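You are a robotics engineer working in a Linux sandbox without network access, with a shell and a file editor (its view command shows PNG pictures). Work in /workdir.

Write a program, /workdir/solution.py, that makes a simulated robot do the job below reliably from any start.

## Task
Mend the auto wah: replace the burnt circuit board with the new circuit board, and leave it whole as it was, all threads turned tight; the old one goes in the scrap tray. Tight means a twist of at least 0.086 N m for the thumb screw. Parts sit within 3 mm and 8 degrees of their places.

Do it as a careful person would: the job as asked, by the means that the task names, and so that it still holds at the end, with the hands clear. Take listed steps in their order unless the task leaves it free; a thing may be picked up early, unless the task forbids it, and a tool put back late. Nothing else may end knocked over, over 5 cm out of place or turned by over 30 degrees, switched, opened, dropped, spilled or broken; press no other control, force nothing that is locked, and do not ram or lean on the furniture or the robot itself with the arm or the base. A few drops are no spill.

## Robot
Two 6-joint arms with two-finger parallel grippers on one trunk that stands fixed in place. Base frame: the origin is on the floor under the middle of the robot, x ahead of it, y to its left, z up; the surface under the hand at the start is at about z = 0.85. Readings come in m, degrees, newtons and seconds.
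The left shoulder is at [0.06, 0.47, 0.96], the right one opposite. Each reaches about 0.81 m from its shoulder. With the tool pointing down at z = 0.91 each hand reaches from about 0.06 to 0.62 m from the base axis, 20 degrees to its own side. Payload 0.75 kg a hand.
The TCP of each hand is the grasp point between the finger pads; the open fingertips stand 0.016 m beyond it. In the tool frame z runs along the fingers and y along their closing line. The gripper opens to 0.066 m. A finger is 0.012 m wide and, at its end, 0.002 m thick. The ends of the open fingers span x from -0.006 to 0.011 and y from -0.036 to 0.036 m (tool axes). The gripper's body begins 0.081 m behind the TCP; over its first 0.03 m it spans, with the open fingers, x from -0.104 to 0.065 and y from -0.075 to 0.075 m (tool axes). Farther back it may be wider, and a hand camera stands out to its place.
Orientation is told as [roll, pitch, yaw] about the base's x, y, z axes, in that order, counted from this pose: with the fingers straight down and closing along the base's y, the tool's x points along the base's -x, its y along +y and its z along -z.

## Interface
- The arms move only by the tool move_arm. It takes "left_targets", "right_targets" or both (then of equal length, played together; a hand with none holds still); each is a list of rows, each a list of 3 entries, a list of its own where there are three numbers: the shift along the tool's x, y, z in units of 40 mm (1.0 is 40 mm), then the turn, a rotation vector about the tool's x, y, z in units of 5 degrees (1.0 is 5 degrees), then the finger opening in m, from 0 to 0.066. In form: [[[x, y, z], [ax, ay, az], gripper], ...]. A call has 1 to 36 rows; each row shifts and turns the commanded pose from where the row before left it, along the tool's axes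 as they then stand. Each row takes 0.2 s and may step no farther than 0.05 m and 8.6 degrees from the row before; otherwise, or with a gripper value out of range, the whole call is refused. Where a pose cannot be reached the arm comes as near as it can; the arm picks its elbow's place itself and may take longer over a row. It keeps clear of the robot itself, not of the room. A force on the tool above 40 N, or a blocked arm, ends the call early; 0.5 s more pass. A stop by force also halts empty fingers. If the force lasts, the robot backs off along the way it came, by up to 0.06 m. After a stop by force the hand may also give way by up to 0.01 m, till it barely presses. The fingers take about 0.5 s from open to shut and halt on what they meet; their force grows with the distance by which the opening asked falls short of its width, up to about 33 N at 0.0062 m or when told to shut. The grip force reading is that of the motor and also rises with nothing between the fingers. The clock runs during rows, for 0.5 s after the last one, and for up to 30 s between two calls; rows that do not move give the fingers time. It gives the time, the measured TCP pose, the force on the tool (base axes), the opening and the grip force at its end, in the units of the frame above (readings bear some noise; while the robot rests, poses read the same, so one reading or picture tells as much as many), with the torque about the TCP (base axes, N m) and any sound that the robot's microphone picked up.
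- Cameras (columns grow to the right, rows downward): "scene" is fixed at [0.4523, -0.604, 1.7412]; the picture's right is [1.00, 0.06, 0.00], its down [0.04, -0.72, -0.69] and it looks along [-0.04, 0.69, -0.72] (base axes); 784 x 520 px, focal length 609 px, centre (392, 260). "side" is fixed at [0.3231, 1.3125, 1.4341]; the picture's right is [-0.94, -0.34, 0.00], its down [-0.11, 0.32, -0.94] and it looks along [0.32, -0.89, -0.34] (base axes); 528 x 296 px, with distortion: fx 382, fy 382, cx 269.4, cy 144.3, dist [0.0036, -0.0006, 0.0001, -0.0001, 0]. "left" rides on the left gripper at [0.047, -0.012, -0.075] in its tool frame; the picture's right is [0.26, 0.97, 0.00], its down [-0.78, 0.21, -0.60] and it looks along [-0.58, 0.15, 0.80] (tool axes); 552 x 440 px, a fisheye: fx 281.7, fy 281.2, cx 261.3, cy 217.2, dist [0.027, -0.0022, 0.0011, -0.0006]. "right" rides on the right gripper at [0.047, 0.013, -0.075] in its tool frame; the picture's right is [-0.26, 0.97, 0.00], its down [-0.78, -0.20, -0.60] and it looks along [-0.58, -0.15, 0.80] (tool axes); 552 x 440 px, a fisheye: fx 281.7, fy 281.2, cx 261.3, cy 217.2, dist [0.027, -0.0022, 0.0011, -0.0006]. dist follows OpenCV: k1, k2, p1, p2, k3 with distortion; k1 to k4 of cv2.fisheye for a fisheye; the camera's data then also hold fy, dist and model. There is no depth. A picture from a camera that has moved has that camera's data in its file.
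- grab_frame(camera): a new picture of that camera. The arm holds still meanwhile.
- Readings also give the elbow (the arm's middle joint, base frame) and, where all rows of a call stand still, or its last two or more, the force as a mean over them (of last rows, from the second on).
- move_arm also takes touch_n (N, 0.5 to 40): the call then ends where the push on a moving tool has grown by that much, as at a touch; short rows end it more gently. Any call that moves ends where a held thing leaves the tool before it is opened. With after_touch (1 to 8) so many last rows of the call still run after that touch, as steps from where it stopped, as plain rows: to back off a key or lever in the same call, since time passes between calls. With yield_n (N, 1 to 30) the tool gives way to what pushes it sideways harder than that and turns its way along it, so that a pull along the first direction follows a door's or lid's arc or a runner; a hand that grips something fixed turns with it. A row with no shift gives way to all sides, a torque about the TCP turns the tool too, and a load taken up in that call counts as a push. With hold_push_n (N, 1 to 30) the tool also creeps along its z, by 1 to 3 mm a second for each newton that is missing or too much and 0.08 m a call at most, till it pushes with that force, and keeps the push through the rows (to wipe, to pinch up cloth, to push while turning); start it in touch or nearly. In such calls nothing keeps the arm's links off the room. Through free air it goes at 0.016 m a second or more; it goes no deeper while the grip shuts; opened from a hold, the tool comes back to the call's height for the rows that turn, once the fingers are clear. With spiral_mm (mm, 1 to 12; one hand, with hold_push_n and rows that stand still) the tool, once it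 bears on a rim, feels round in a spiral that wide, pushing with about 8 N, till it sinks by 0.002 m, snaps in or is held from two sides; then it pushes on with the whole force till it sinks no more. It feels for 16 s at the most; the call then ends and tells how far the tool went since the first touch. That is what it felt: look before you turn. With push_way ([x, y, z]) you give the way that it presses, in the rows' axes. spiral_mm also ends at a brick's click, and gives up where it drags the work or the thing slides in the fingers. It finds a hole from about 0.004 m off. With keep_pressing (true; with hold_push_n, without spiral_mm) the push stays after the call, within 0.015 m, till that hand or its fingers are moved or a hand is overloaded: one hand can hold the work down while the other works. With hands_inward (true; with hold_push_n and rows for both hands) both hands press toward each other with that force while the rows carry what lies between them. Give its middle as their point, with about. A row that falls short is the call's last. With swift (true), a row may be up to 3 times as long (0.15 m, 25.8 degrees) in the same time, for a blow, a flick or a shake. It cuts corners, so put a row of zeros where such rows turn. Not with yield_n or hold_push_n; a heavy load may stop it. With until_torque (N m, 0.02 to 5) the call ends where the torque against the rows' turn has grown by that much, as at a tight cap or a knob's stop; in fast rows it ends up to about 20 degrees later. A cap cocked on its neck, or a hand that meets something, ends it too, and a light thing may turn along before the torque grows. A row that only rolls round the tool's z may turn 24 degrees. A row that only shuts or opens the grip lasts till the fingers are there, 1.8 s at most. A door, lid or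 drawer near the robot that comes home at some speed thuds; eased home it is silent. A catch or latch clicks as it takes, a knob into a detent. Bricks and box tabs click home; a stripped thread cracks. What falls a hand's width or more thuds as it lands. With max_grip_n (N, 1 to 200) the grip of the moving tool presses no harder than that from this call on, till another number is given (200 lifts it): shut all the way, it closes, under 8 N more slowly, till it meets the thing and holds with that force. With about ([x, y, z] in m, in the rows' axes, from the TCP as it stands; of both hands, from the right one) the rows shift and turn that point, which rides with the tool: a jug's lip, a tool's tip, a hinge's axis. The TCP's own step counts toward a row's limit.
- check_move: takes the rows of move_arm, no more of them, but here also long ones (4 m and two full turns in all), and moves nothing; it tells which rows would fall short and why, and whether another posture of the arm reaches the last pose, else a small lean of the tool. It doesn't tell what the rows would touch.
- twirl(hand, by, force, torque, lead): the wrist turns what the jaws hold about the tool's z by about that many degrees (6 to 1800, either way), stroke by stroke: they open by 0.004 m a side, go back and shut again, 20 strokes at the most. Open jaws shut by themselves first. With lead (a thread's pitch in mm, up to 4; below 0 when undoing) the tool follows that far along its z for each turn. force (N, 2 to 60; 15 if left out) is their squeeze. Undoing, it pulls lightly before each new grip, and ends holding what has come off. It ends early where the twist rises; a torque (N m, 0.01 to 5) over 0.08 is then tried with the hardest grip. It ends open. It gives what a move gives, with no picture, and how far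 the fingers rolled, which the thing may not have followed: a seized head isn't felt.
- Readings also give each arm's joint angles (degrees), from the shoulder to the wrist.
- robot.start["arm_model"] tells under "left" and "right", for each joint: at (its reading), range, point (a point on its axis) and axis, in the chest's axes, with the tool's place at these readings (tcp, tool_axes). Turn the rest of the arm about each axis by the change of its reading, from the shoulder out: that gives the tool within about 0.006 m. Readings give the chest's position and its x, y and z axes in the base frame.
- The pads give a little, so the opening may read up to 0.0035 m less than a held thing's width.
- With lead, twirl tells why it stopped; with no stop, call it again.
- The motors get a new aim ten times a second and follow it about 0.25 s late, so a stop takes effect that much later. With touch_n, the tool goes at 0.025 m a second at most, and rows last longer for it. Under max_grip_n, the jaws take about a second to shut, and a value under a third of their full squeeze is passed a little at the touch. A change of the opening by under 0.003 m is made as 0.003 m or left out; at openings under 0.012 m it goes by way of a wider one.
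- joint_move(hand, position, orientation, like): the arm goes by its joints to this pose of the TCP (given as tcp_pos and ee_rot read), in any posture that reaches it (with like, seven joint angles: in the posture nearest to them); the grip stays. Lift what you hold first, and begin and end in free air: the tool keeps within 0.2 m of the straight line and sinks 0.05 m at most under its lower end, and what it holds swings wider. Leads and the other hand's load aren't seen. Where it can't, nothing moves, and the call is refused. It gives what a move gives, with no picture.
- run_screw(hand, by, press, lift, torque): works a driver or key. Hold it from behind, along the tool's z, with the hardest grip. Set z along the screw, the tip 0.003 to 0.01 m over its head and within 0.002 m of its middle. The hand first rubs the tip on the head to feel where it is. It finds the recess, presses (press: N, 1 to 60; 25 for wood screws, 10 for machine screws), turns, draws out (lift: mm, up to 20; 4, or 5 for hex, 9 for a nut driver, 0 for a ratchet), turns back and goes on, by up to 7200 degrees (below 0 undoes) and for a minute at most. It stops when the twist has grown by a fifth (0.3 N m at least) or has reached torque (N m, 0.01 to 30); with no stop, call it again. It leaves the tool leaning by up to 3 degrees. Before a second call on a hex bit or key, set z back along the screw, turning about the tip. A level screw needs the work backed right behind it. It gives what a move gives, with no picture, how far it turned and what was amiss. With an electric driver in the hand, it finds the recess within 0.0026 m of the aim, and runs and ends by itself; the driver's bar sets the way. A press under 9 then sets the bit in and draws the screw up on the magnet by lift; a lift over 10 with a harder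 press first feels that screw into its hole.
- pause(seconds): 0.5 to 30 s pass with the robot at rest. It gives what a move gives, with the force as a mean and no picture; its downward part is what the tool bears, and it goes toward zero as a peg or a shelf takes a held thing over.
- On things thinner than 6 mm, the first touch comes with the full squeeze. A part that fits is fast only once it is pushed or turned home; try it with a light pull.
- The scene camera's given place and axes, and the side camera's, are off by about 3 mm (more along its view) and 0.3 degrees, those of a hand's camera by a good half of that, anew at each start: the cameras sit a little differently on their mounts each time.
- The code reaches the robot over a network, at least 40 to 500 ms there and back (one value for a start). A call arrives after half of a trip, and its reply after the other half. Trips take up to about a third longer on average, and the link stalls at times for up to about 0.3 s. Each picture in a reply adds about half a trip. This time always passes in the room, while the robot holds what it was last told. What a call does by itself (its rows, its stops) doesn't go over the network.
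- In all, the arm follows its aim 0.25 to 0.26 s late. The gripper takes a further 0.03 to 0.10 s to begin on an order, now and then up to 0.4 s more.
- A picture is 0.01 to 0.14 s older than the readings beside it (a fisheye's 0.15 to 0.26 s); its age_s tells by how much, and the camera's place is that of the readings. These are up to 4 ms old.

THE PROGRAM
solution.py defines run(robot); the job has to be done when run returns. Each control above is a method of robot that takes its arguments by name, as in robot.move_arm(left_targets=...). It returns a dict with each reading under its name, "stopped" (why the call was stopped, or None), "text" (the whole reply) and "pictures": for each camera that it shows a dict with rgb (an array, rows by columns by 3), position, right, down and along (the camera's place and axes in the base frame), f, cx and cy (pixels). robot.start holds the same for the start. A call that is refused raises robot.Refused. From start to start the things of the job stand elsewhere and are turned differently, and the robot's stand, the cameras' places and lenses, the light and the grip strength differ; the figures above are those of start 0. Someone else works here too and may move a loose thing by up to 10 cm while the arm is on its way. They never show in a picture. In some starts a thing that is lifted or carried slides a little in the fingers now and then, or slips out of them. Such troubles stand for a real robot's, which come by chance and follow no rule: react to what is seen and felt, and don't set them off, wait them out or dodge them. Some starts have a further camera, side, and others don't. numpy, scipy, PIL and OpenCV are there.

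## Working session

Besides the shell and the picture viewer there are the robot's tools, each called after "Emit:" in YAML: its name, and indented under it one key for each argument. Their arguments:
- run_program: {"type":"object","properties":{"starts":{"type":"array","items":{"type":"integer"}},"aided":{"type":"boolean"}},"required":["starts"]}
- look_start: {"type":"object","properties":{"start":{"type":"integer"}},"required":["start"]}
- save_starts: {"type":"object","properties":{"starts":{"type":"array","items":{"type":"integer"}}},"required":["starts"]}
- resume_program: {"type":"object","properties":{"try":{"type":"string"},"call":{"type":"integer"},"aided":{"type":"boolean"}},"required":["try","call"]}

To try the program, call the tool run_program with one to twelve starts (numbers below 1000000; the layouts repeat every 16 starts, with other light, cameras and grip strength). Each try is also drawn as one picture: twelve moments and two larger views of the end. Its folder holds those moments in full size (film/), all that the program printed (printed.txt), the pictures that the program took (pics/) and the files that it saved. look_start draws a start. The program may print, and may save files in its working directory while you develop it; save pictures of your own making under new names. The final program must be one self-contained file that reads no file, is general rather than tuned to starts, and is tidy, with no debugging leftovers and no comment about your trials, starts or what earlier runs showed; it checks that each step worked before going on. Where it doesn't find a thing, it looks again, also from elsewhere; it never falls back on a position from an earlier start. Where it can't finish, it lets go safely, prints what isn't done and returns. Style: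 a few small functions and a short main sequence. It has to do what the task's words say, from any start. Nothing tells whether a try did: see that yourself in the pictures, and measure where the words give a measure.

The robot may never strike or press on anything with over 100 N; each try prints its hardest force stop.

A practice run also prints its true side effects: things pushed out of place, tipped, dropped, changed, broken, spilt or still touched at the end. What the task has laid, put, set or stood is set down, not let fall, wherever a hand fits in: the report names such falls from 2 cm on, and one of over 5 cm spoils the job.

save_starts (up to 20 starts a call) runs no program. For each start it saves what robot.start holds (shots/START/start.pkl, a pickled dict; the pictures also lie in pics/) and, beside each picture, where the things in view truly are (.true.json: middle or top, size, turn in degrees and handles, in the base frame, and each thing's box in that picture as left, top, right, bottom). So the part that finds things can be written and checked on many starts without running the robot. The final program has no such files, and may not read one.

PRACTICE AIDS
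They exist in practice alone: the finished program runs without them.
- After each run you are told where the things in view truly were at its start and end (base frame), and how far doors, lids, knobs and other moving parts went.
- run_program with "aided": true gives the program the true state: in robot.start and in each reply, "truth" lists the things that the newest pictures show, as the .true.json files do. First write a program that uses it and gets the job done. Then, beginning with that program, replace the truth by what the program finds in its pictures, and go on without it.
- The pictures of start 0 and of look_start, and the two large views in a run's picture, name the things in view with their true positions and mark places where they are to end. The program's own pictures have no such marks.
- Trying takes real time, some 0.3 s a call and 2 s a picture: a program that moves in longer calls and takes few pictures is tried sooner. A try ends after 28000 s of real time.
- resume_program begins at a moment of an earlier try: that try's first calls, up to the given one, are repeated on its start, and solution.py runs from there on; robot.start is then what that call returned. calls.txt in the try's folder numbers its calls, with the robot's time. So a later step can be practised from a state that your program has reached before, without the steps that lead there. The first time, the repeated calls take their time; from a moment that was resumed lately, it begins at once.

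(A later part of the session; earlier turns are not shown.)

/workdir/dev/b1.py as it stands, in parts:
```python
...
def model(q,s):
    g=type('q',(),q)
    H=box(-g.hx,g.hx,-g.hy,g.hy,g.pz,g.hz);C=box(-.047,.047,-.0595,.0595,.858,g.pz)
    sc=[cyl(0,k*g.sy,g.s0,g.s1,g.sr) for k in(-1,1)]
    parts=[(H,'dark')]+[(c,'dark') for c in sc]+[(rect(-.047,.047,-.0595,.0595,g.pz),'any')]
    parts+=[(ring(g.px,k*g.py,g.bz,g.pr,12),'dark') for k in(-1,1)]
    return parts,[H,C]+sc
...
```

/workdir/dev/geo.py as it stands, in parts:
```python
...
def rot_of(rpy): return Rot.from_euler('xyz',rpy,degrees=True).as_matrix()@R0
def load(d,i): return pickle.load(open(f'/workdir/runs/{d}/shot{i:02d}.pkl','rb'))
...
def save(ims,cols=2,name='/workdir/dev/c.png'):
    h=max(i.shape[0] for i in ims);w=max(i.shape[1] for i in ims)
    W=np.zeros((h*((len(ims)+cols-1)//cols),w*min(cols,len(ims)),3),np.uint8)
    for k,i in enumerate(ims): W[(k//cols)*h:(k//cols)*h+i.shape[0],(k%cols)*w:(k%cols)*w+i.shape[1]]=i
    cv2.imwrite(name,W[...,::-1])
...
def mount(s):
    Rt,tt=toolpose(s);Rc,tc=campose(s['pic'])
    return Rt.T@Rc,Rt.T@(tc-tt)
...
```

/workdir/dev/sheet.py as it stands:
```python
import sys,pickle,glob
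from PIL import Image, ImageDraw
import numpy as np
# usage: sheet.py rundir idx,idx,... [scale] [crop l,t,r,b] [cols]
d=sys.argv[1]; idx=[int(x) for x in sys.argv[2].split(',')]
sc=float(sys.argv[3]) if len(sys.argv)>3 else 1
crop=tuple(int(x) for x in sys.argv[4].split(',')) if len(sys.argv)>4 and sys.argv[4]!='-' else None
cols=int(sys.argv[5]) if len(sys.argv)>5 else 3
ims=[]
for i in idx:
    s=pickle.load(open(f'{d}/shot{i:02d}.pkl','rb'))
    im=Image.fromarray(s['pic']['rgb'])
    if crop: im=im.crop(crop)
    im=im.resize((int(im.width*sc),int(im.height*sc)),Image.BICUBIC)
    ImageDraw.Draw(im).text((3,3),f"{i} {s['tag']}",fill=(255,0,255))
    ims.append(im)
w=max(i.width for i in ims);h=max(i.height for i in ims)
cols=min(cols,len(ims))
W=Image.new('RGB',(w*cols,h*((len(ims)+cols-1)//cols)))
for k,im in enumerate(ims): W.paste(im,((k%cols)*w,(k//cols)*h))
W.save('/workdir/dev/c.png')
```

```bash
cd /workdir; cat >> dev/geo.py <<'E'
def fk(m,q):
    R=np.eye(3);t=np.zeros(3);ax=[];pt=[]
    for a,p,q0,qq in zip(m['axis'],m['point'],m['at'],q):
        a=np.array(a);p=np.array(p)
        if not a.any(): continue
        a=a/np.linalg.norm(a)
        ax.append(R@a);pt.append(R@p+t)
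        Q=Rot.from_rotvec(a*np.radians(qq-q0)).as_matrix()
        t=t+R@(p-Q@p);R=R@Q
    p=R@m['tcp']+t
    J=np.array([np.r_[np.cross(a,p-o),a] for a,o in zip(ax,pt)]).T
    return R@np.array(m['tool_axes']).T,p+[0,0,.96],J
E
python3 - <<'E'
import sys;sys.path.insert(0,'dev')
from geo import *
log,am=pickle.load(open('runs/005_start3/log.pkl','rb'));m=am['left']
E=[];Q=[];C=[]
R00,p00=log[0][1],log[0][0]
for i,(p,R,r,c) in enumerate(log):
    Rm,pm,J=fk(m,r['left_joint angles']);pr=np.array(r['left_tcp_pos']);Rr=rot_of(r['left_ee_rot'])
    e=np.degrees(np.linalg.solve(J,np.r_[p-pr,Rot.from_matrix(R@Rr.T).as_rotvec()]))
    qc=np.degrees(np.linalg.solve(J,np.r_[p-p00,Rot.from_matrix(R@R00.T).as_rotvec()]))
    E.append(e);C.append(qc)
    if i<37 and i%2==0: print(i,((p-p00)*1e3).round(1),((pr-p00)*1e3).round(1),e.round(2),r['left_wrist_force'],((pm-pr)*1e3).round(1))
E=np.array(E);C=np.array(C)
W=np.full((900,1500,3),255,np.uint8)
for j in range(6):
    ox,oy=250+500*(j%3),225+450*(j//3)
    cv2.line(W,(ox-240,oy),(ox+240,oy),(200,200,200));cv2.line(W,(ox,oy-220),(ox,oy+220),(200,200,200))
    for i in range(1,len(E)):
        col=[(0,0,0),(255,0,0),(0,160,0),(0,0,255),(200,0,200)][min(4,(i+27)//32)]
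        f=lambda k:(int(ox+C[k,j]*60),int(oy-E[k,j]*200))
        if i<101: cv2.line(W,f(i-1),f(i),col)
        cv2.circle(W,f(i),2,col,-1)
save([W])
E
```

```text
0 [0. 0. 0.] [-0.9 -0.6  4.6] [-0.06  0.62 -0.08 -0.16  0.11 -0.14] [0.5, -0.9, 3.2] [-0.2 -0.4  0.1]
2 [0. 0. 0.] [-1.1 -0.4  4. ] [-0.06  0.56 -0.1  -0.17  0.05 -0.14] [-0.2, 0.2, 2.4] [-0.2 -0.3  0.2]
4 [0. 0. 0.] [-1.2 -0.3  3.5] [-0.06  0.58 -0.22 -0.17  0.16 -0.24] [-0.7, 0.4, 3.0] [ 0.5  0.1 -0.2]
6 [0. 0. 3.] [-1.9  0.7  3. ] [-0.06  0.36 -0.56 -0.14  0.21 -0.24] [-6.1, 6.8, -3.1] [0.3 0.2 0.3]
8 [0. 0. 6.] [-1.7  0.4  6.2] [-0.03  0.25 -0.36 -0.22  0.05 -0.2 ] [-6.5, 7.6, -3.0] [0.4 0.1 0.3]
10 [0. 0. 9.] [-1.6  0.5  8.5] [-0.04  0.18 -0.38 -0.15  0.07 -0.12] [-6.6, 6.4, -4.0] [ 0.3  0.  -0.8]
12 [ 0.  0. 12.] [-1.6  0.5  9.8] [-0.01  0.09 -0.57 -0.23  0.28 -0.08] [-6.0, 6.3, -2.9] [ 0.4 -0.2  0. ]
14 [0. 0. 9.] [-1.1 -0.3 10.4] [-0.07  0.15  0.04 -0.14 -0.18 -0.15] [2.1, -2.0, 1.9] [ 0.2  0.4 -0.6]
16 [0. 0. 6.] [-0.3 -1.1  9.9] [-0.04  0.24  0.38 -0.18 -0.25 -0.11] [0.7, -2.0, 3.6] [ 0.3  0.1 -0.1]
18 [0. 0. 3.] [-0.1 -0.9  7.7] [-0.    0.27  0.49 -0.19 -0.39 -0.08] [1.1, -1.7, 3.3] [ 0.1 -0.1  0. ]
20 [0. 0. 0.] [ 0.  -0.8  5. ] [ 0.01  0.39  0.36 -0.17 -0.24 -0.06] [1.0, -1.5, 3.4] [ 0.  -0.2  0.1]
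22 [ 0.  0. -3.] [ 0.1 -1.3  2.6] [ 0.01  0.37  0.5  -0.24 -0.28 -0.06] [0.2, -0.9, 4.3] [ 0.2 -0.1  0.2]
24 [ 0.  0. -6.] [-0.5 -0.9 -1.2] [-0.05  0.45  0.23 -0.17 -0.17 -0.12] [1.3, -1.3, 4.7] [0.2 0.2 0.4]
26 [ 0.  0. -9.] [ 0.1 -1.2 -3.9] [ 0.02  0.39  0.38 -0.24 -0.18 -0.04] [0.5, -1.0, 4.6] [ 0.2 -0.2  0.4]
28 [  0.   0. -12.] [ 0.2 -1.3 -7. ] [-0.01  0.32  0.48 -0.18 -0.28 -0.08] [0.8, -1.0, 3.3] [ 0.1 -0.1 -0.1]
30 [ 0.  0. -9.] [ 0.1 -1.2 -7.3] [-0.01  0.22 -0.02 -0.18  0.31 -0.08] [1.7, -2.3, 1.4] [-0.1  0.2 -0.4]
32 [ 0.  0. -6.] [-1.4  0.7 -7.3] [ 0.02  0.1  -0.41 -0.23  0.12 -0.03] [-6.1, 7.0, -2.6] [-0.2  0.1 -0.4]
34 [ 0.  0. -3.] [-1.4  0.7 -5.8] [ 0.03 -0.05 -0.47 -0.24  0.18 -0.03] [-5.2, 5.1, -3.5] [-0.2  0.2 -0.3]
36 [0. 0. 0.] [-1.4  0.8 -4.1] [ 0.04 -0.07 -0.68 -0.24  0.42 -0.02] [-3.5, 2.3, -3.7] [ 0.2 -0.5  0. ]
```

View /workdir/dev/c.png

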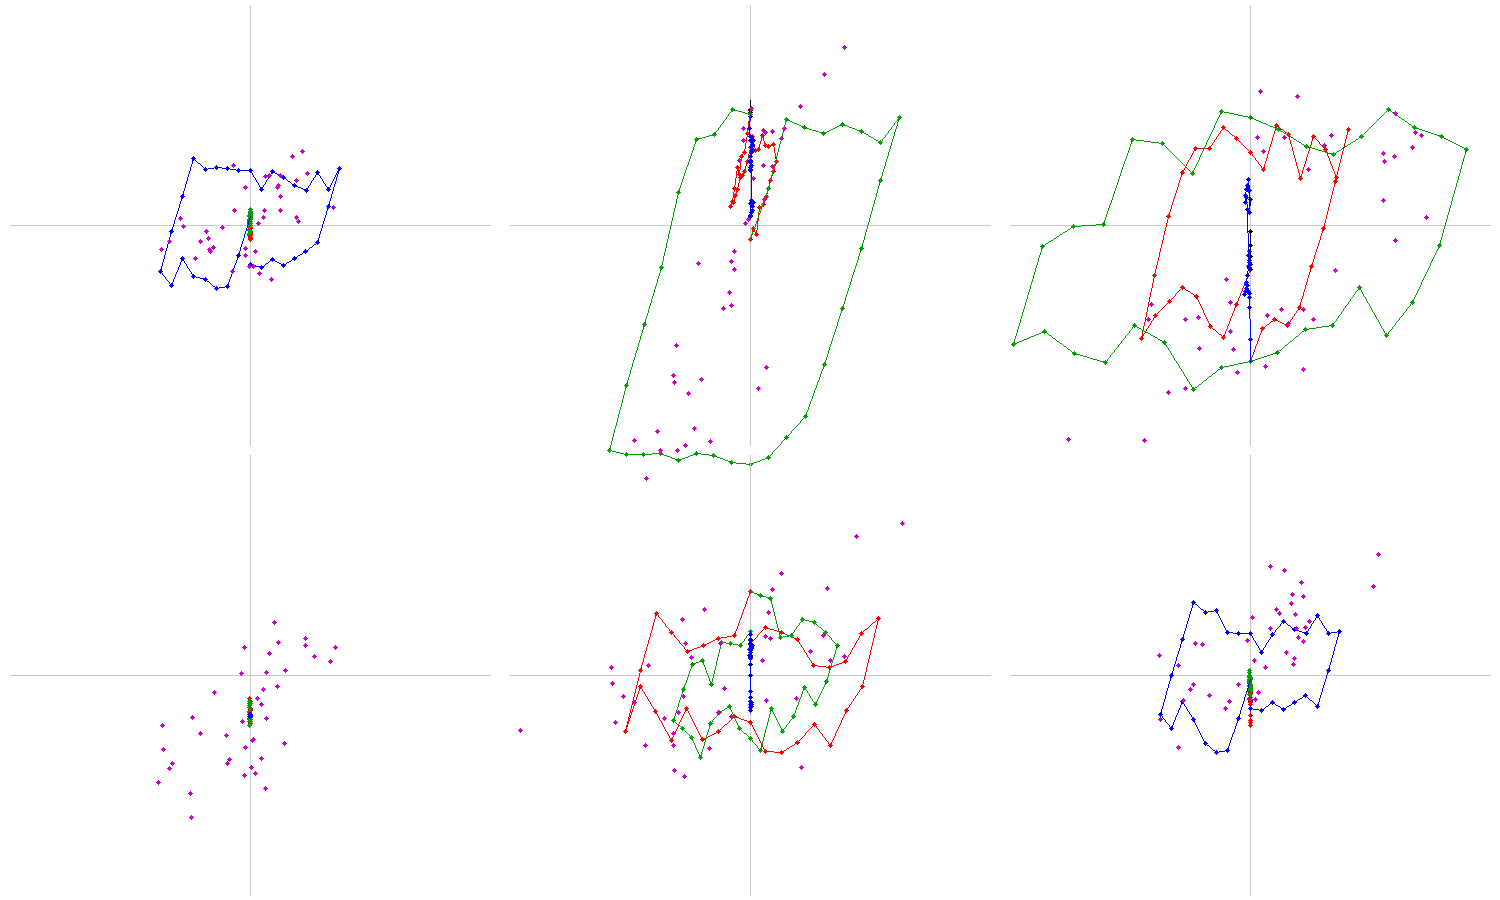

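```bash
cd /workdir; mkdir -p src; cat > src/a_core.py <<'E'
"""Replace the burnt circuit board of the auto wah."""
import cv2
import numpy as np
from scipy.spatial.transform import Rotation

MM = 0.001
DEG = np.pi / 180
TIP = 0.016                                  # fingertips beyond the TCP
WIDE = 0.066                                 # fingers fully open
POINT_DOWN = np.diag([-1.0, 1.0, -1.0])


class Trouble(Exception):
    """A step could not be done."""


# ---------------------------------------------------------------- poses (4 x 4 matrices)

def pose(place=(0, 0, 0), turn=np.eye(3)):
    matrix = np.eye(4)
    matrix[:3, :3], matrix[:3, 3] = turn, place
    return matrix


def spin(vector):
    return cv2.Rodrigues(np.asarray(vector, float))[0]


def flat(x, y, z, yaw=0.0):
    return pose((x, y, z), spin((0, 0, yaw)))


def yaw_of(frame):
    return np.arctan2(frame[1, 0], frame[0, 0])


def wrap(angle):
    return (angle + np.pi) % (2 * np.pi) - np.pi


def unit(vectors):
    return vectors / (np.linalg.norm(vectors, axis=-1, keepdims=True) + 1e-12)


def carry(frame, points):
    return np.asarray(points) @ frame[:3, :3].T + frame[:3, 3]


def nudged(frame, step):
    """The frame shifted by step[:3] and turned about its own origin by step[3:], in outer axes."""
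    return pose(frame[:3, 3] + step[:3], spin(step[3:]) @ frame[:3, :3])


def step_to(goal, frame):
    """The step that nudges frame onto goal."""
    turn = Rotation.from_matrix(goal[:3, :3] @ frame[:3, :3].T).as_rotvec()
    return np.r_[goal[:3, 3] - frame[:3, 3], turn]


def raised(frame, height):
    return pose(frame[:3, 3] + (0, 0, height), frame[:3, :3])


inv = np.linalg.inv
norm = np.linalg.norm


# ---------------------------------------------------------------- cameras

class Picture:
    """One picture with its lens model."""

    def __init__(self, data):
        self.rgb = cv2.GaussianBlur(data["rgb"].astype(np.float32), (0, 0), 0.7)
        self.focal = np.array([data["f"], data.get("fy", data["f"])])
        self.centre = np.array([data["cx"], data["cy"]])
        self.fisheye = data["dist"] if data.get("model") == "fisheye" else None
        u, _, v = np.linalg.svd(np.array([data["right"], data["down"], data["along"]]).T)
        self.frame = pose(data["position"], u @ v)
        self.hidden = np.zeros(self.rgb.shape[:2], bool)

    def pixels(self, points):
        """Pixels of points given in the camera's axes."""
        if self.fisheye is None:
            return self.centre + self.focal * points[..., :2] / np.maximum(points[..., 2:], 1e-3)
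        radius = np.hypot(points[..., 0], points[..., 1]) + 1e-12
        angle = np.arctan2(radius, points[..., 2])
        bent = angle * np.polyval([*self.fisheye[::-1], 1], np.minimum(angle, 1.4) ** 2)
        return self.centre + self.focal * points[..., :2] * (bent / radius)[..., None]

    def shows(self, uv):
        height, width = self.hidden.shape
        inside = ((uv > 3) & (uv < (width - 4, height - 4))).all(-1)
        if self.fisheye is not None:
            inside &= norm(uv - self.centre, axis=-1) < 1.04 * self.focal[0]
        at = np.clip(np.rint(uv), 0, (width - 1, height - 1)).astype(int)
        return inside & ~self.hidden[at[..., 1], at[..., 0]]

    def sample(self, uv):
        """Colours at a 2-D array of pixels."""
        uv = uv.astype(np.float32)
        return cv2.remap(self.rgb, uv[..., 0], uv[..., 1], cv2.INTER_LINEAR, borderMode=cv2.BORDER_REPLICATE)


# How much a colour looks like each kind of surface; "any" takes every change of colour for an edge.
LIKENESS = {
    "dark": lambda c: -c.max(-1),
    "finger": lambda c: -np.minimum(c.max(-1), 150),
    "green": lambda c: 1.5 * (c[..., 1] - c[..., 0]),
    "yellow": lambda c: c[..., 0] - c[..., 2],
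    "red": lambda c: c[..., 0] - c[..., 1],
}


def contrast(kind, inner, outer):
    return norm(inner - outer, axis=-1) if kind == "any" else LIKENESS[kind](inner) - LIKENESS[kind](outer)


def find_edges(picture, kind, uv, normals, reach):
    """Offsets along the outward normals of the best edges, and their contrast."""
    along = np.arange(-reach - 1.5, reach + 1.6, 0.5)
    colours = picture.sample(uv[:, None] + along[:, None] * normals[:, None])
    along = along[2:-2]
    rise = contrast(kind, colours[:, :-4], colours[:, 4:])
    best = 1 + np.argmax((rise * np.exp(-0.35 * (along / reach) ** 2))[:, 1:-1], axis=1)
    before, peak, after = (rise[np.arange(len(uv)), best + k] for k in (-1, 0, 1))
    between = 0.5 * (before - after) / np.minimum(before - 2 * peak + after, -1e-6)
    return along[best] + 0.5 * np.clip(between, -1, 1), peak


def robust_fit(misses, x, scale, rounds=4):
    """Gauss-Newton on pixel misses with a Cauchy loss; x is in units of its own prior spread."""
    for _ in range(rounds):
        miss = misses(x)
        slope = np.array([(misses(x + 1e-3 * e) - miss) / 1e-3 for e in np.eye(len(x))]).T
        weight = 1 / (1 + (miss / scale) ** 2) / max(scale, 1.0) ** 2
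        x = x - np.linalg.solve(slope.T @ (slope * weight[:, None]) + np.eye(len(x)), slope.T @ (weight * miss) + x)
    return x


# ---------------------------------------------------------------- shapes

def box(x0, x1, y0, y1, z0, z1):
    return np.array([(x, y, z) for x in (x0, x1) for y in (y0, y1) for z in {z0, z1}]) * MM


def drum(x, y, z0, z1, radius, sides=28):
    angles = np.arange(sides) * 2 * np.pi / sides
    return np.array([(x + radius * np.cos(a), y + radius * np.sin(a), z) for a in angles for z in {z0, z1}]) * MM


def outline(body, eye, spacing=3 * MM, trim=2 * MM):
    """Points on the outline of a convex body seen from eye, and the outline's direction there."""
    rays = body - eye
    axis = unit(rays.mean(0))
    across = unit(np.cross(axis, (0.3, 0.9, 0.1)))
    seen = np.c_[rays @ across, rays @ np.cross(axis, across)] / np.maximum(rays @ axis, 1e-3)[:, None]
    ring = body[cv2.convexHull((seen * 1000).astype(np.float32), returnPoints=False).ravel()]
    points, ways = [], []
    for a, b in zip(ring, np.roll(ring, -1, 0)):
        length = norm(b - a)
        count = int((length - 2 * trim) / spacing) + 1
        parts = np.linspace(trim / length, 1 - trim / length, count) if count > 1 else [0.5]
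        points += [a + (b - a) * part for part in parts]
        ways += [(b - a) / length] * len(parts)
    return np.array(points), np.array(ways)


def behind(points, eye, solid):
    """Which points the bounding box of a solid hides from eye."""
    rays = points - eye + 1e-12
    ends = np.array([(solid.min(0) + 0.3 * MM - eye) / rays, (solid.max(0) - 0.3 * MM - eye) / rays])
    enter, leave = ends.min(0).max(1), ends.max(0).min(1)
    return (enter < leave) & (enter < 0.995) & (leave > 0)


def finger_rim(gap, side):
    """The corners of a finger's outline, in the tool frame."""
    corners = np.array([(15.8, 17.1, -20), (8.4, 1.7, 16), (8.4, 0.1, 16), (-1.2, 0.1, 16), (-17.8, 4.8, -30)]) * MM
    return (corners + (0, gap / 2, 0)) * (1, side, 1)


def finger_mask(picture, mount, gap):
    mask = np.zeros(picture.hidden.shape, np.uint8)
    roots = np.array([(22, 30, -50), (22, 6, -50), (-28, 7, -58), (-28, 30, -58)]) * MM
    for side in (-1, 1):
        blade, hub = ((part + (0, gap / 2, 0)) * (1, side, 1) for part in (roots, box(0, 25.5, 3, 32, -70, -36)))
        for body in (np.vstack([finger_rim(gap, side), blade]), hub):
            points = np.linspace(body[:, None], body[None], 7).reshape(-1, 3)
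            uv = picture.pixels(carry(inv(mount), points))
            cv2.fillConvexPoly(mask, cv2.convexHull(np.rint(uv).astype(np.int32)), 1)
    return cv2.dilate(mask, np.ones((9, 9), np.uint8)) > 0


def image_normals(picture, to_camera, points, ways):
    uv = picture.pixels(carry(to_camera, points))
    along = unit(picture.pixels(carry(to_camera, points + 0.1 * MM * ways)) - uv)
    return uv, np.c_[along[:, 1], -along[:, 0]]


def best_shift(picture, groups, span):
    """The shift in pixels that lays outline points, given as (kind, uv, normals), on the clearest edges."""
    steps = np.arange(-span, span + 1, 2.0)
    shifts = np.stack(np.meshgrid(steps, steps), -1).reshape(-1, 2)
    score = -2e-4 * norm(shifts, axis=1) ** 2
    for kind, uv, normals in groups:
        at = uv + shifts[:, None]
        rise = contrast(kind, picture.sample(at - 2.5 * normals), picture.sample(at + 2.5 * normals))
        score += (np.clip(rise / 60, -0.5, 1) * picture.shows(at)).sum(1) * (0.3 if kind == "any" else 1)
    return shifts[np.argmax(score)]


def calibrate_mount(picture, mount, gap):
    """The camera's true place on the hand, from the outline of the open fingers; and how well it fits."""
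    points, ways = [], []
    for side in (-1, 1):
        rim = finger_rim(gap, side)
        for k, first, last, count in ((0, 0.25, 0.95, 12), (2, 0.15, 0.85, 8), (3, 0.04, 0.8, 14)):
            points += list(rim[k] + np.linspace(first, last, count)[:, None] * (rim[k + 1] - rim[k]))
            ways += [-side * unit(rim[k + 1] - rim[k])] * count
    points, ways = np.array(points), np.array(ways)
    spread = np.array([3 * MM] * 3 + [0.2 * DEG] * 3)
    x = np.zeros(6)
    uv, normals = image_normals(picture, inv(mount), points, ways)
    near_tip = points[:, 2] > 4 * MM
    shift = best_shift(picture, [("finger", uv[near_tip], normals[near_tip])], 24)
    for reach in (8, 5, 3, 2):
        uv, normals = image_normals(picture, inv(nudged(mount, x * spread)), points, ways)
        offsets, strength = find_edges(picture, "finger", uv + shift, normals, reach)
        found, shift = uv + shift + offsets[:, None] * normals, 0

        def misses(x):
            at = picture.pixels(carry(inv(nudged(mount, x * spread)), points))
            return ((at - found) * normals).sum(1) * (strength > 15)
        x = robust_fit(misses, x, max(0.6, reach / 4))
    return nudged(mount, x * spread), np.mean((abs(misses(x)) < 1) & (strength > 15))
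E
cat > src/b_track.py <<'E'


# ---------------------------------------------------------------- tracking things by their outlines

def spread(xy, z, tilt, yaw):
    return np.array([xy * MM, xy * MM, z * MM, tilt * DEG, tilt * DEG, yaw * DEG])


FIXED = spread(0, 0, 0, 0)


class Thing:
    """A rigid thing: convex parts (kind of surface, corners), solids that hide others, and its pose."""

    def __init__(self, name, parts, solids, frame=None):
        self.name, self.parts, self.solids, self.frame = name, parts, solids, frame
        self.hand = None        # the hand that holds it; frame is then given in that tool's axes
        self.match = 0.0        # share of its outline that the last picture confirmed

    def world(self, tool=None):
        if self.hand is None:
            return self.frame
        return (self.hand.tool if tool is None else tool) @ self.frame


def visible_outline(picture, camera, thing, frames):
    """Per part: kind, outline points in the thing's axes, their pixels and outward normals."""
    to_camera = inv(camera) @ frames[thing]
    eye = inv(to_camera)[:3, 3]
    for kind, body in thing.parts:
        if carry(to_camera, body)[:, 2].min() < 0.01:
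            continue
        points, ways = outline(body, eye)
        uv, normals = image_normals(picture, to_camera, points, ways)
        seen = picture.shows(uv)
        for other, frame in frames.items():
            into = inv(frame) @ frames[thing]
            for solid in other.solids:
                if solid is not body:
                    seen &= ~behind(carry(into, points), carry(into, eye), solid)
        if seen.any():
            yield kind, points[seen], uv[seen], normals[seen]


def track(picture, tool, mount, tool_spread, spreads, search=0, others=()):
    """Fit the tool's pose and the things' poses to a picture; spreads tell how unsure each is.

    Returns the tool's pose and the things' frames, and sets each thing's match."""
    things = list(spreads)
    scale = np.concatenate([tool_spread, *spreads.values(), [0.4]])
    free = scale > 0

    def state(x):
        steps = np.zeros(len(scale))
        steps[free] = x * scale[free]
        moved = nudged(tool, steps[:6])
        own = {t: t.frame @ nudged(np.eye(4), steps[6 * k + 6:6 * k + 12]) for k, t in enumerate(things)}
        return moved, own, {t: f if t.hand is None else moved @ f for t, f in own.items()}, steps[-1]

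    def misses(x):
        moved, _, frames, bloom = state(x)
        to_camera = inv(moved @ mount)
        return np.concatenate([
            (((picture.pixels(carry(to_camera @ frames[thing], points)) - found) * normals).sum(1) - bloom * dark) * ok
            for thing, points, found, normals, dark, ok in edges] + [[0.0]])

    x = np.zeros(free.sum())
    for reach in (7, 5, 3, 2, 2):
        moved, _, frames, _ = state(x)
        frames.update({t: t.world(moved) for t in others})
        groups = [(t, *g) for t in things for g in visible_outline(picture, moved @ mount, t, frames)]
        loose = [(kind, uv, normals) for t, kind, _, uv, normals in groups if t.hand is None]
        shift = best_shift(picture, loose, search) if search and loose else 0
        edges, search = [], 0
        for thing, kind, points, uv, normals in groups:
            uv = uv + shift * (thing.hand is None)
            offsets, strength = find_edges(picture, kind, uv, normals, reach)
            ok = (strength > (12 if kind == "any" else 16)) & (reach < 5 or kind != "any" or len(loose) < 3)
            edges.append((thing, points, uv + offsets[:, None] * normals, normals, kind == "dark", ok))
        x = robust_fit(misses, x, max(0.6, reach / 4), rounds=3)
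    close = np.split(abs(misses(x)) < 1, np.cumsum([len(e[1]) for e in edges]))
    for thing in things:
        hits = [c & e[5] for c, e in zip(close, edges) if e[0] is thing]
        thing.match = np.concatenate(hits).sum() / max(sum(map(len, hits)), 10) if hits else 0.0
    debug_fit(picture, edges, close)  # DEV
    return state(x)[:2]
E
cat > src/c_hand.py <<'E'


# ---------------------------------------------------------------- the hands

PLAY = np.array([0.23, 0.80, 0.47, 0.25, 0.22, 0.23]) * DEG     # how far each joint trails its aim


class Hand:
    """One arm. Poses given to it are true poses; error holds what the readings are off by."""

    def __init__(self, robot, side):
        self.robot, self.side = robot, side
        self.model = robot.start["arm_model"][side]
        self.shoulder = np.add(self.model["point"][1], robot.start["chest position"])
        self.error = np.zeros(6)
        self.sag = np.array([0, -0.3, 0, 0, 0, 0]) * DEG
        self.note(robot.start)
        self.aim, self.opening = self.read, self.gap
        self.mount = inv(self.read) @ Picture(robot.start["pictures"][side]).frame

    def note(self, reply):
        self.reply = reply
        turn = Rotation.from_euler("xyz", reply[self.side + "_ee_rot"], degrees=True).as_matrix()
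        self.read = pose(reply[self.side + "_tcp_pos"], turn @ POINT_DOWN)
        self.gap = reply[self.side + "_finger_gap"]
        self.joints = np.array(reply[self.side + "_joint angles"]) * DEG

    @property
    def tool(self):
        return nudged(self.read, self.error)

    def jacobian(self):
        frame, axes, points = np.eye(4), [], []
        for axis, point, at, angle in zip(self.model["axis"], self.model["point"], self.model["at"], self.joints):
            if any(axis):
                axes.append(frame[:3, :3] @ axis)
                points.append(carry(frame, point))
                frame = frame @ pose(point, spin(np.multiply(axis, angle - at * DEG))) @ pose(np.negative(point))
        return np.c_[np.cross(axes, carry(frame, self.model["tcp"]) - np.array(points)), axes].T

    def send(self, aims, **options):
        """One call of move_arm through these aims."""
        rows, last = [], self.aim
        for aim in aims:
            step = step_to(aim, last)
            rows.append([list(step[:3] @ last[:3, :3] / 0.04), list(step[3:] @ last[:3, :3] / (5 * DEG)), self.opening])
            last = aim
        self.note(self.robot.move_arm(**{self.side + "_targets": rows}, **options))
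        self.aim = self.read if self.reply["stopped"] else last
        debug_reply(self, "send")  # DEV

    def line(self, aim, pace):
        step = step_to(aim, self.aim)
        count = int(max(norm(step[:3]) / pace, norm(step[3:]) / (8 * DEG))) + 1
        return [nudged(self.aim, step * (k + 1) / count) for k in range(count)]

    def shift(self, goal, pace=0.02, still=0.06 * DEG):
        """Move straight to a pose, leading each joint by its play."""
        wanted = nudged(goal, -self.error)
        before, slope = self.read, self.jacobian()
        turns = np.linalg.solve(slope, step_to(wanted, before))
        moving = abs(turns) > still
        lead = slope @ (self.sag + PLAY * np.sign(turns) * moving - turns * ~moving)
        aims = self.line(nudged(wanted, lead), pace)
        for first in range(0, len(aims), 36):
            self.send(aims[first:first + 36])
            if self.reply["stopped"]:
                raise Trouble(f"the {self.side} hand was stopped: {self.reply['stopped']}")
        slope = self.jacobian()
        lag, went = np.linalg.solve(slope, np.c_[step_to(self.aim, self.read), step_to(self.read, before)]).T
        slid = (abs(went) > 0.12 * DEG) & (went * turns > 0) & (abs(turns) < 15 * DEG)
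        self.sag += 0.5 * slid * (lag - PLAY * np.sign(went) - self.sag)
        self.sag = np.clip(self.sag, lag - PLAY, lag + PLAY)

    def settle(self, goal, xy=0.5 * MM, z=1 * MM, tries=10):
        """Bring the tool to a pose within these margins; tells whether it got there."""
        for _ in range(tries):
            self.shift(goal)
            miss = step_to(goal, self.tool)
            debug_print("   miss", (miss / ([MM] * 3 + [DEG] * 3)).round(1))  # DEV
            if norm(miss[:2]) < xy and abs(miss[2]) < z and norm(miss[3:]) < 0.8 * DEG:
                return True
        return False

    def grip(self, opening, **options):
        self.opening = opening
        self.send([self.aim] * 4, **options)

    def picture(self):
        self.note(self.robot.pause(seconds=0.5))
        picture = Picture(self.robot.grab_frame(camera=self.side)["pictures"][self.side])
        return picture

    def look(self, spreads, tool_spread=spread(2, 2, 1, 1), search=0, others=()):
        """Take a picture and correct the poses of the hand and of the things by it."""
        picture = self.picture()
        picture.hidden = finger_mask(picture, self.mount, self.gap)
        debug_shot(self, picture, spreads)  # DEV
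        tool, frames = track(picture, self.tool, self.mount, tool_spread, spreads, search, others)
        self.error = step_to(tool, self.read)
        for thing, frame in frames.items():
            thing.frame = frame
        debug_print("   look", self.side, (self.error / ([MM] * 3 + [DEG] * 3)).round(1), [(t.name, round(t.match, 2)) for t in spreads])  # DEV
E
cat > src/z_dev.py <<'E'


import pickle
np.set_printoptions(precision=4, suppress=True, linewidth=200)
DBG = dict(n=0, quiet=False, last=None)
_Picture_init = Picture.__init__
def _init(self, data):
    _Picture_init(self, data); self.data = data
Picture.__init__ = _init
def debug_print(*a):
    if not DBG['quiet']: print(*a)
def debug_reply(hand, tag):
    l = hand.reply; h = hand.side
    ex = [x for x in l['text'].split('\n') if not x.startswith(('left_', 'right_', 'chest', 'clock', 'left joints', 'right joints', 'stops so far'))]
    if ex or tag != 'send':
        print(tag, h, 't=%.1f' % l['clock'], 'tool', hand.tool[:3, 3], l[h + '_ee_rot'], 'F', l[h + '_wrist_force'], 'T', l[h + '_ft_torque'], 'gap', l[h + '_finger_gap'], l[h + '_grip_force'], ' | '.join(ex))
def debug_shot(hand, picture, spreads=(), tag=''):
    d = dict(pic=picture.data, cam=hand.side, tag=tag, mount=hand.mount, tool=hand.tool, readpose=hand.read, truth=hand.reply.get('truth'),
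             read={k: v for k, v in hand.reply.items() if k not in ('pictures', 'truth', 'text')},
             things={t.name: (t.frame, t.hand is not None, s) for t, s in dict(spreads).items()})
    DBG['last'] = d
    pickle.dump(d, open('shot%02d.pkl' % DBG['n'], 'wb')); debug_print('   shot', DBG['n'], tag, 't=%.1f' % hand.reply['clock']); DBG['n'] += 1
def debug_fit(picture, edges, close):
    picture.fit = [(e[2], e[5], c) for e, c in zip(edges, close)]
    if DBG['last'] is not None and DBG['last']['pic'] is picture.data:
        DBG['last']['fit'] = picture.fit
        pickle.dump(DBG['last'], open('shot%02d.pkl' % (DBG['n'] - 1), 'wb'))
def snap(hand, tag=''):
    debug_shot(hand, hand.picture(), tag=tag)
def truth(reply, name):
    return [t for t in reply['truth'] if t['name'] == name]
def tell(hand, *names):
    r = hand.robot.grab_frame(camera='scene')
    for t in r['truth']:
        if any(n in t['name'] for n in names) and 'centre' in t: print('   TRUE', t['name'], t['centre'], t['size'], t['yaw'], t['tilt'], t['foot_top_z'])
E
cat > dev/e4.py <<'E'
def make(robot):
    P=truth(robot.start,'wah pedal case')[0]['centre']
    H=box(-31.7,31.7,-17.8,17.8,3,11);C=box(-47,47,-59.5,59.5,0,3)
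    plate=Thing('plate',[('dark',H),('any',box(-47,47,-59.5,59.5,3,3))],[H,C],flat(P[0],P[1],0.908))
    S=drum(0,0,0.8,8.7,7.8)
    screws=[Thing('screw%d'%k,[('dark',S)],[S],flat(P[0],P[1]+k*0.051,0.9115)) for k in (1,-1)]
    return P,plate,screws
def down(x,y,z,yaw=0): return flat(x,y,z,yaw)@pose(turn=POINT_DOWN)
def run(robot):
    L=Hand(robot,'left');R=Hand(robot,'right')
    R.shift(down(0.3,-0.3,1.05))
    P,plate,screws=make(robot)
    L.shift(down(P[0],P[1]+0.17,0.98))
    L.mount,q=calibrate_mount(L.picture(),L.mount,L.gap);print('mount',L.mount[:3,3],q)
    fixed={t:FIXED for t in [plate]+screws}
    s=screws[0].frame[:3,3]
    L.settle(down(s[0],s[1],0.97),2*MM,3*MM);L.look(fixed,spread(5,5,4,4),40)
    L.grip(0.03)
    L.settle(down(s[0]+0.001,s[1],0.945));L.look(fixed)
    L.settle(down(s[0]+0.001,s[1],0.9285));L.look(fixed);print(L.tool[:3,3])
    for i in range(6):
        L.note(robot.twirl(hand='left',by=-360,lead=-0.7));debug_reply(L,'twirl');print(L.reply.keys() if i==0 else '')
        snap(L);tell(L,'screw','plate')
        if L.gap<0.017: break
E
cat > mk.sh <<'E'
#!/bin/bash
# mk.sh <extra dev file>
cd /workdir; cat src/[a-y]_*.py src/z_dev.py "$@" > solution.py; python3 -m py_compile solution.py
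E
chmod +x mk.sh; ./mk.sh dev/e4.py
python3 - <<'E'
import sys;sys.path.insert(0,'/workdir')
from solution import *
_,D=pickle.load(open('dev/fing.pkl','rb'))
class Rb: pass
for k in range(0,16,3):
    rb=Rb();rb.start=pickle.load(open(f'shots/{k}/start.pkl','rb'))
    for h in('left','right'):
        H=Hand(rb,h);m,q=calibrate_mount(Picture(rb.start['pictures'][h]),H.mount,H.gap)
        print(k,h,(step_to(m,H.mount)/([MM]*3+[DEG]*3)).round(2),(D[k,h]*1e3).round(1),round(q,2))
# normal direction check
s=pickle.load(open('runs/004_start3/shot09.pkl','rb'));pic=Picture(s['pic'])
rb.start=pickle.load(open(f'shots/3/start.pkl','rb'));rb.start['truth']=[dict(name='wah pedal case',centre=[.36,.07,0])]
H=Hand(rb,'left');H.mount,_=calibrate_mount(Picture(rb.start['pictures']['left']),H.mount,H.gap);H.note(s['read'])
P,plate,screws=make(rb);pic.hidden=finger_mask(pic,H.mount,H.gap)
import time;t=time.time()
tool,fr=track(pic,H.tool,H.mount,spread(5,5,4,4),{t:FIXED for t in [plate]+screws},40)
print(step_to(tool,H.read)/([MM]*3+[DEG]*3),[t.match for t in fr],time.time()-t)
E
```

```text
0 left [-0.23  0.02  2.56 -0.04  0.07  0.1 ] [-0.1 -0.3  2.1] 0.93
0 right [ 1.77 -0.12 -0.29 -0.05  0.01 -0.01] [ 1.9 -0.1 -0.4] 0.91
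3 left [-3.87 -1.1   0.93  0.13  0.   -0.29] [-3.3 -0.7  0.1] 0.96
3 right [ 0.56  0.89  1.19 -0.08  0.02  0.  ] [0.6 1.  1.2] 0.99
6 left [ 0.87  1.67  2.43 -0.02  0.03 -0.13] [1.  1.8 2.3] 1.0
6 right [-1.06 -1.26 -1.61  0.06 -0.02 -0.13] [-1.1 -1.2 -1.6] 0.97
9 left [-0.93 -1.57 -0.19  0.08  0.03 -0.13] [-0.8 -1.5  0. ] 0.97
9 right [-1.61  1.2  -2.26 -0.06 -0.06  0.08] [-1.6  1.2 -2.3] 0.99
12 left [ 3.1  -0.13 -0.35 -0.04  0.02 -0.03] [ 3.2 -0.1 -0.5] 0.96
12 right [-0.69  0.22 -2.01  0.03 -0.04 -0.13] [-0.7  0.3 -2.1] 0.97
15 left [-0.44 -1.17  2.18 -0.13  0.03  0.17] [-0.4 -1.2  2.4] 0.99
15 right [ 1.03  1.82 -3.12  0.   -0.04 -0.09] [ 1.   1.9 -3.1] 0.97
[ 1.2611 -0.9452 -0.8563  1.4091 -2.2152 -1.4993] [np.float64(0.9397590361445783), np.float64(1.0), np.float64(1.0)] 0.10571408271789551
```

Emit:
run_program:
  starts: [3]
  aided: true

```text
start 3: the program ran to its end; ended at 58 s after 25 calls; force stops 0; side effects: wah plate is still touched; wah screw0 is still touched; picture: runs/006_start3/film.png
truly, at the start (base frame, m): new circuit board middle [0.289, -0.105, 0.859], turned -79.0 degrees; back plate middle [0.36, 0.07, 0.912], turned -90.0 degrees; thumb screw middle [0.36, 0.121, 0.91], turned -90.0 degrees; thumb screw middle [0.36, 0.019, 0.91], turned -90.0 degrees; wah scrap top [0.434, -0.112, 0.854], turned -72.0 degrees; wah pedal case middle [0.36, 0.07, 0.883], turned -90.0 degrees; scrap tray middle [0.434, -0.112, 0.864], turned -72.0 degrees; nine-volt battery middle [0.585, -0.065, 0.874], turned -117.0 degrees; test button middle [0.614, 0.162, 0.887], slid to -0.0 (shut 0.0, open 0.004); nine-volt battery middle [0.6, 0.03, 0.874], turned -98.0 degrees; battery tester middle [0.63, 0.14, 0.865], turned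 -90.0 degrees; tip tinner tin lid middle [0.59, 0.33, 0.865], turned -90.0 degrees; nine-volt battery middle [0.645, -0.005, 0.874], turned -56.0 degrees
truly, at the end (base frame, m): new circuit board middle [0.289, -0.105, 0.859], turned -79.0 degrees; back plate middle [0.36, 0.07, 0.912], turned -90.0 degrees; thumb screw middle [0.36, 0.121, 0.91], turned 10.0 degrees; thumb screw middle [0.36, 0.019, 0.91], turned -90.0 degrees; wah scrap top [0.434, -0.112, 0.854], turned -72.0 degrees; wah pedal case middle [0.36, 0.07, 0.883], turned -90.0 degrees; scrap tray middle [0.434, -0.112, 0.864], turned -72.0 degrees; test button middle [0.614, 0.162, 0.887], slid to -0.0 (shut 0.0, open 0.004); nine-volt battery middle [0.6, 0.03, 0.874], turned -98.0 degrees; battery tester middle [0.63, 0.14, 0.865], turned -90.0 degrees; nine-volt battery middle [0.585, -0.065, 0.874], turned -117.0 degrees; nine-volt battery middle [0.645, -0.005, 0.874], turned -56.0 degrees; tip tinner tin lid middle [0.59, 0.33, 0.865], turned -90.0 degrees; tip tinner tin middle [0.59, 0.33, 0.857], turned -90.0 degrees; guitar pick middle [0.546, 0.377, 0.851], turned 21.0 degrees; desoldering wick middle [0.669, 0.299, 0.854], turned -75.0 degrees
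truly, parts that move: test button slides from 0 (shut) to 4 (open) mm: -0 at the start, -0 to -0 on the way, -0 at the end
mount [ 0.0443 -0.0139 -0.0745] 0.9852941176470589
   miss [0.6 0.6 0.3 0.1 0.3 0.1]
   shot 0  t=10.2
   look left [ 1.7 -1.3 -0.5  1.9 -1.8 -1.6] [('plate', np.float64(0.94)), ('screw1', np.float64(1.0)), ('screw-1', np.float64(1.0))]
   miss [-0.7  0.2 -0.3 -0.2 -0.2 -0.1]
   miss [-0.3  0.7 -0.   0.1  0.   0.2]
   miss [ 0.9 -0.3  0.6 -0.2 -0.1  0.3]
   miss [-0.3  2.2 -1.6  0.4  0.1  0.2]
   miss [-0.2 -0.7  0.9 -0.1 -0.  -0.1]
   miss [-0.4 -0.1 -0.7 -0.1  0.1 -0.1]
   shot 1  t=18.5
   look left [ 1.4 -1.  -0.9  2.  -1.7 -1.7] [('plate', np.float64(0.97)), ('screw1', np.float64(1.0)), ('screw-1', np.float64(0.96))]
   miss [-0.1  1.3  1.2  0.3  0.   0.2]
   miss [-0.4  0.1 -1.2 -0.1 -0.  -0.1]
   miss [-0.2 -0.3  0.8  0.1  0.2  0.1]
   shot 2  t=22.6
   look left [ 1.3 -0.9 -0.9  2.  -1.4 -1.8] [('plate', np.float64(0.91)), ('screw1', np.float64(0.75)), ('screw-1', np.float64(1.0))]
[0.3611 0.1214 0.9277]
twirl left t=56.6 tool [0.3611 0.121  0.9281] [3.3, 1.4, 128.6] F [-0.1, -1.1, 0.1] T [0.09, -0.18, -0.03] gap 0.0149 13.5 fingers rolled: -103.0 | strokes: 5 | stopped: the arm has no room for the strokes
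dict_keys(['stopped', 'text', 'clock', 'left_tcp_pos', 'left_ee_rot', 'left_wrist_force', 'left_ft_torque', 'left_finger_gap', 'left_grip_force', 'left_joint angles', 'left_elbow', 'right_tcp_pos', 'right_ee_rot', 'right_wrist_force', 'right_ft_torque', 'right_finger_gap', 'right_grip_force', 'right_joint angles', 'right_elbow', 'chest position', 'chest axes', 'fingers rolled', 'strokes', 'truth', 'pictures'])
   shot 3  t=57.8
   TRUE back plate [0.36, 0.07, 0.912] [0.119, 0.094, 0.014] -90.0 0 [0.905, 0.919]
   TRUE thumb screw [0.36, 0.121, 0.91] [0.016, 0.016, 0.022] 10.0 0 [0.899, 0.921]
   TRUE thumb screw [0.36, 0.019, 0.91] [0.016, 0.016, 0.022] -90.0 0 [0.899, 0.92]
```

```bash
cd /workdir; df -h . | tail -1; du -sh runs; cat runs/006_start3/calls.txt | tail -6; python3 dev/sheet.py runs/006_start3 2,3 1.5 60,0,480,300
cat >> src/z_dev.py <<'E'
import os, copy
RESUME = None   # (run folder, call)
def _pack(r):
    r = dict(r)
    if r.get('pictures'):
        r['pictures'] = {c: {**p, 'rgb': cv2.imencode('.png', p['rgb'])[1]} for c, p in r['pictures'].items()}
    return r
def _unpack(r):
    r = dict(r)
    if r.get('pictures'):
        r['pictures'] = {c: {**p, 'rgb': cv2.imdecode(p['rgb'], 1)} for c, p in r['pictures'].items()}
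    return r
def read_log(folder):
    out = []
    with open(f'/workdir/runs/{folder}/replies.pkl', 'rb') as f:
        while True:
            try: out.append(pickle.load(f))
            except EOFError: return out
class Proxy:
    def __init__(self, robot):
        self.robot = robot; self.Refused = robot.Refused; self.n = 0; self.old = []
        self.f = open('replies.pkl', 'wb')
        if RESUME:
            self.old = read_log(RESUME[0])[:RESUME[1] + 1]; self.start = _unpack(self.old[0][2]); DBG['quiet'] = True
        else: self.start = robot.start
        pickle.dump(('start', {}, _pack(self.start)), self.f)
    def __getattr__(self, name):
        def call(**k):
            self.n += 1; DBG['call'] = self.n
            if self.n < len(self.old):
                o = self.old[self.n]
                assert o[0] == name, (self.n, o[0], name)
                r = _unpack(o[2])
                if self.n == len(self.old) - 1: DBG['quiet'] = False; print('--- live after call', self.n)
            else: r = getattr(self.robot, name)(**k)
            pickle.dump((name, k, _pack(r)), self.f); self.f.flush()
            return r
        return call
E
python3 - <<'E'
import re
s=open('/workdir/src/z_dev.py').read()
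s=s.replace("print(tag, h, 't=%.1f' % l['clock']","debug_print('#%d' % DBG.get('call', 0), tag, h, 't=%.1f' % l['clock']")
s=s.replace("debug_print('   shot', DBG['n'], tag,","debug_print('   shot', DBG['n'], '#%d' % DBG.get('call', 0), tag,")
s=s.replace(": print('   TRUE'",": debug_print('   TRUE'")
open('/workdir/src/z_dev.py','w').write(s)
s=open('/workdir/src/c_hand.py').read()
s=s.replace("round(t.match, 2)","round(float(t.match), 2)")
open('/workdir/src/c_hand.py','w').write(s)
s=open('/workdir/dev/e4.py').read()
s=s.replace("def run(robot):\n","def run(robot):\n    robot=Proxy(robot)\n")
s=s[:s.index("    L.settle(down(s[0]+0.001,s[1],0.9285))")]+'''    L.settle(down(s[0]+0.001,s[1],0.9305));L.look(fixed);print(L.tool[:3,3])
    for i in range(4):
        L.note(robot.twirl(hand='left',by=-360,force=30));debug_reply(L,'twirl')
        snap(L);tell(L,'screw','plate')
        if L.gap<0.017: break
'''
open('/workdir/dev/e4.py','w').write(s)
E
./mk.sh dev/e4.py
```

```text
/dev/vda        252G  1.5G   80G   2% /
86M	runs
20 22.6 s pause
21 22.7 s grab_frame
22 56.6 s twirl
23 57.8 s pause
24 57.9 s grab_frame
25 58.1 s grab_frame
```

View /workdir/dev/c.png

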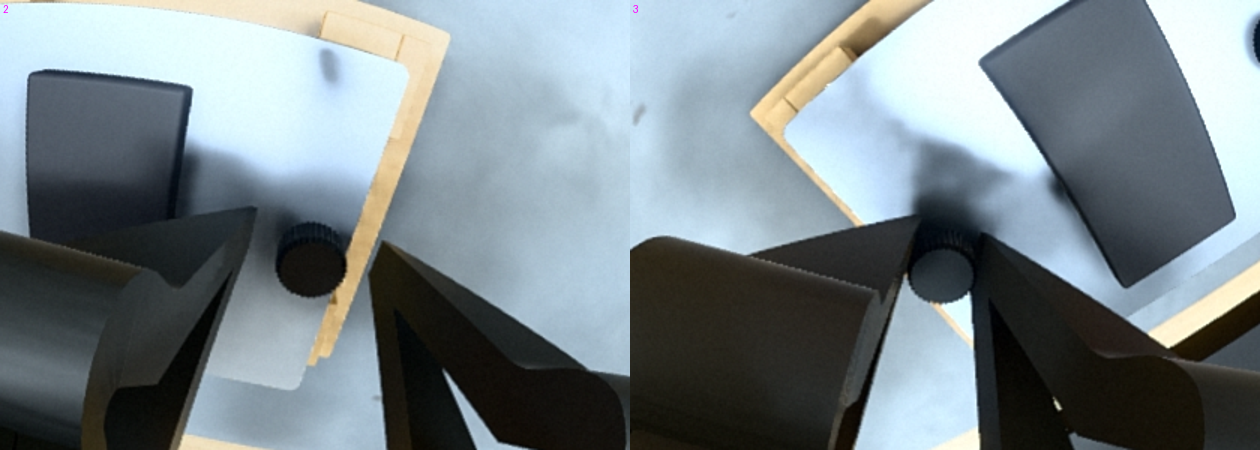

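Emit:
run_program:
  starts: [3]
  aided: true

```text
start 3: the program ran to its end; ended at 56 s after 30 calls; force stops 0; side effects: wah screw0 is still touched; picture: runs/007_start3/film.png
truly, at the start (base frame, m): new circuit board middle [0.289, -0.105, 0.859], turned -79.0 degrees; back plate middle [0.36, 0.07, 0.912], turned -90.0 degrees; thumb screw middle [0.36, 0.121, 0.91], turned -90.0 degrees; thumb screw middle [0.36, 0.019, 0.91], turned -90.0 degrees; wah scrap top [0.434, -0.112, 0.854], turned -72.0 degrees; wah pedal case middle [0.36, 0.07, 0.883], turned -90.0 degrees; scrap tray middle [0.434, -0.112, 0.864], turned -72.0 degrees; nine-volt battery middle [0.585, -0.065, 0.874], turned -117.0 degrees; test button middle [0.614, 0.162, 0.887], slid to -0.0 (shut 0.0, open 0.004); nine-volt battery middle [0.6, 0.03, 0.874], turned -98.0 degrees; battery tester middle [0.63, 0.14, 0.865], turned -90.0 degrees; tip tinner tin lid middle [0.59, 0.33, 0.865], turned -90.0 degrees; nine-volt battery middle [0.645, -0.005, 0.874], turned -56.0 degrees
truly, at the end (base frame, m): new circuit board middle [0.289, -0.105, 0.859], turned -79.0 degrees; back plate middle [0.36, 0.071, 0.912], turned -90.0 degrees; thumb screw middle [0.36, 0.122, 0.91], turned 9.0 degrees; thumb screw middle [0.36, 0.02, 0.91], turned -90.0 degrees; wah scrap top [0.434, -0.112, 0.854], turned -72.0 degrees; wah pedal case middle [0.36, 0.071, 0.883], turned -90.0 degrees; scrap tray middle [0.434, -0.112, 0.864], turned -72.0 degrees; test button middle [0.614, 0.162, 0.887], slid to -0.0 (shut 0.0, open 0.004); nine-volt battery middle [0.6, 0.03, 0.874], turned -98.0 degrees; battery tester middle [0.63, 0.14, 0.865], turned -90.0 degrees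; nine-volt battery middle [0.585, -0.065, 0.874], turned -117.0 degrees; tip tinner tin lid middle [0.59, 0.33, 0.865], turned -90.0 degrees; nine-volt battery middle [0.645, -0.005, 0.874], turned -56.0 degrees; tip tinner tin middle [0.59, 0.33, 0.857], turned -90.0 degrees; guitar pick middle [0.546, 0.377, 0.851], turned 21.0 degrees; desoldering wick middle [0.669, 0.299, 0.854], turned -75.0 degrees
truly, parts that move: test button slides from 0 (shut) to 4 (open) mm: -0 at the start, -0 to -0 on the way, -0 at the end
mount [ 0.0443 -0.0139 -0.0745] 0.9852941176470589
   miss [0.6 0.7 0.9 0.3 0.  0. ]
   shot 0 #7  t=10.2
   look left [ 1.5 -1.3 -0.4  1.9 -1.8 -1.6] [('plate', 0.94), ('screw1', 0.97), ('screw-1', 1.0)]
   miss [-0.6  0.8  0.  -0.1  0.1 -0. ]
   miss [-0.5  0.3  0.   0.  -0.3 -0.2]
   miss [ 0.1 -0.3 -1.2 -0.3  0.1  0.2]
   miss [ 0.4 -0.1  0.   0.2 -0.3 -0.2]
   shot 1 #14  t=16.9
   look left [ 1.5 -0.7 -0.9  2.  -1.5 -1.7] [('plate', 0.96), ('screw1', 1.0), ('screw-1', 1.0)]
   miss [ 1.   0.5 -0.  -0.1 -0.1  0. ]
   miss [-1.4 -1.1  0.8 -0.1  0.1  0. ]
   miss [ 1.6  0.8  0.6 -0.1 -0.2 -0.1]
   miss [-2.1 -1.2 -0.8  0.2  0.1  0. ]
   miss [ 0.2  1.1 -0.3  0.2  0.3 -0.1]
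   miss [-0.3 -0.5 -0.7 -0.   0.   0.3]
   miss [-0.4 -1.1 -0.1 -0.  -0.2  0.1]
   miss [-1.1 -0.1  0.3 -0.   0.4 -0.2]
   miss [ 0.9  1.  -0.8  0.2 -0.2  0.3]
   miss [-1.1 -1.1 -0.8 -0.   0.  -0.2]
   shot 2 #26  t=26.9
   look left [ 1.3 -0.9 -0.8  2.  -1.6 -1.8] [('plate', 0.91), ('screw1', 0.75), ('screw-1', 1.0)]
[0.362  0.1225 0.931 ]
#27 twirl left t=54.7 tool [0.3596 0.122  0.9311] [2.9, 0.7, 128.3] F [0.6, -0.9, -0.1] T [0.21, -0.3, 0.01] gap 0.0144 32.9 fingers rolled: -103.0 | strokes: 5 | stopped: the arm has no room for the strokes
   shot 3 #29  t=55.8
   TRUE back plate [0.36, 0.071, 0.912] [0.119, 0.094, 0.014] -90.0 0 [0.905, 0.919]
   TRUE thumb screw [0.36, 0.122, 0.91] [0.016, 0.016, 0.022] 9.0 0 [0.899, 0.921]
   TRUE thumb screw [0.36, 0.02, 0.91] [0.016, 0.016, 0.022] -90.0 0 [0.899, 0.92]
```

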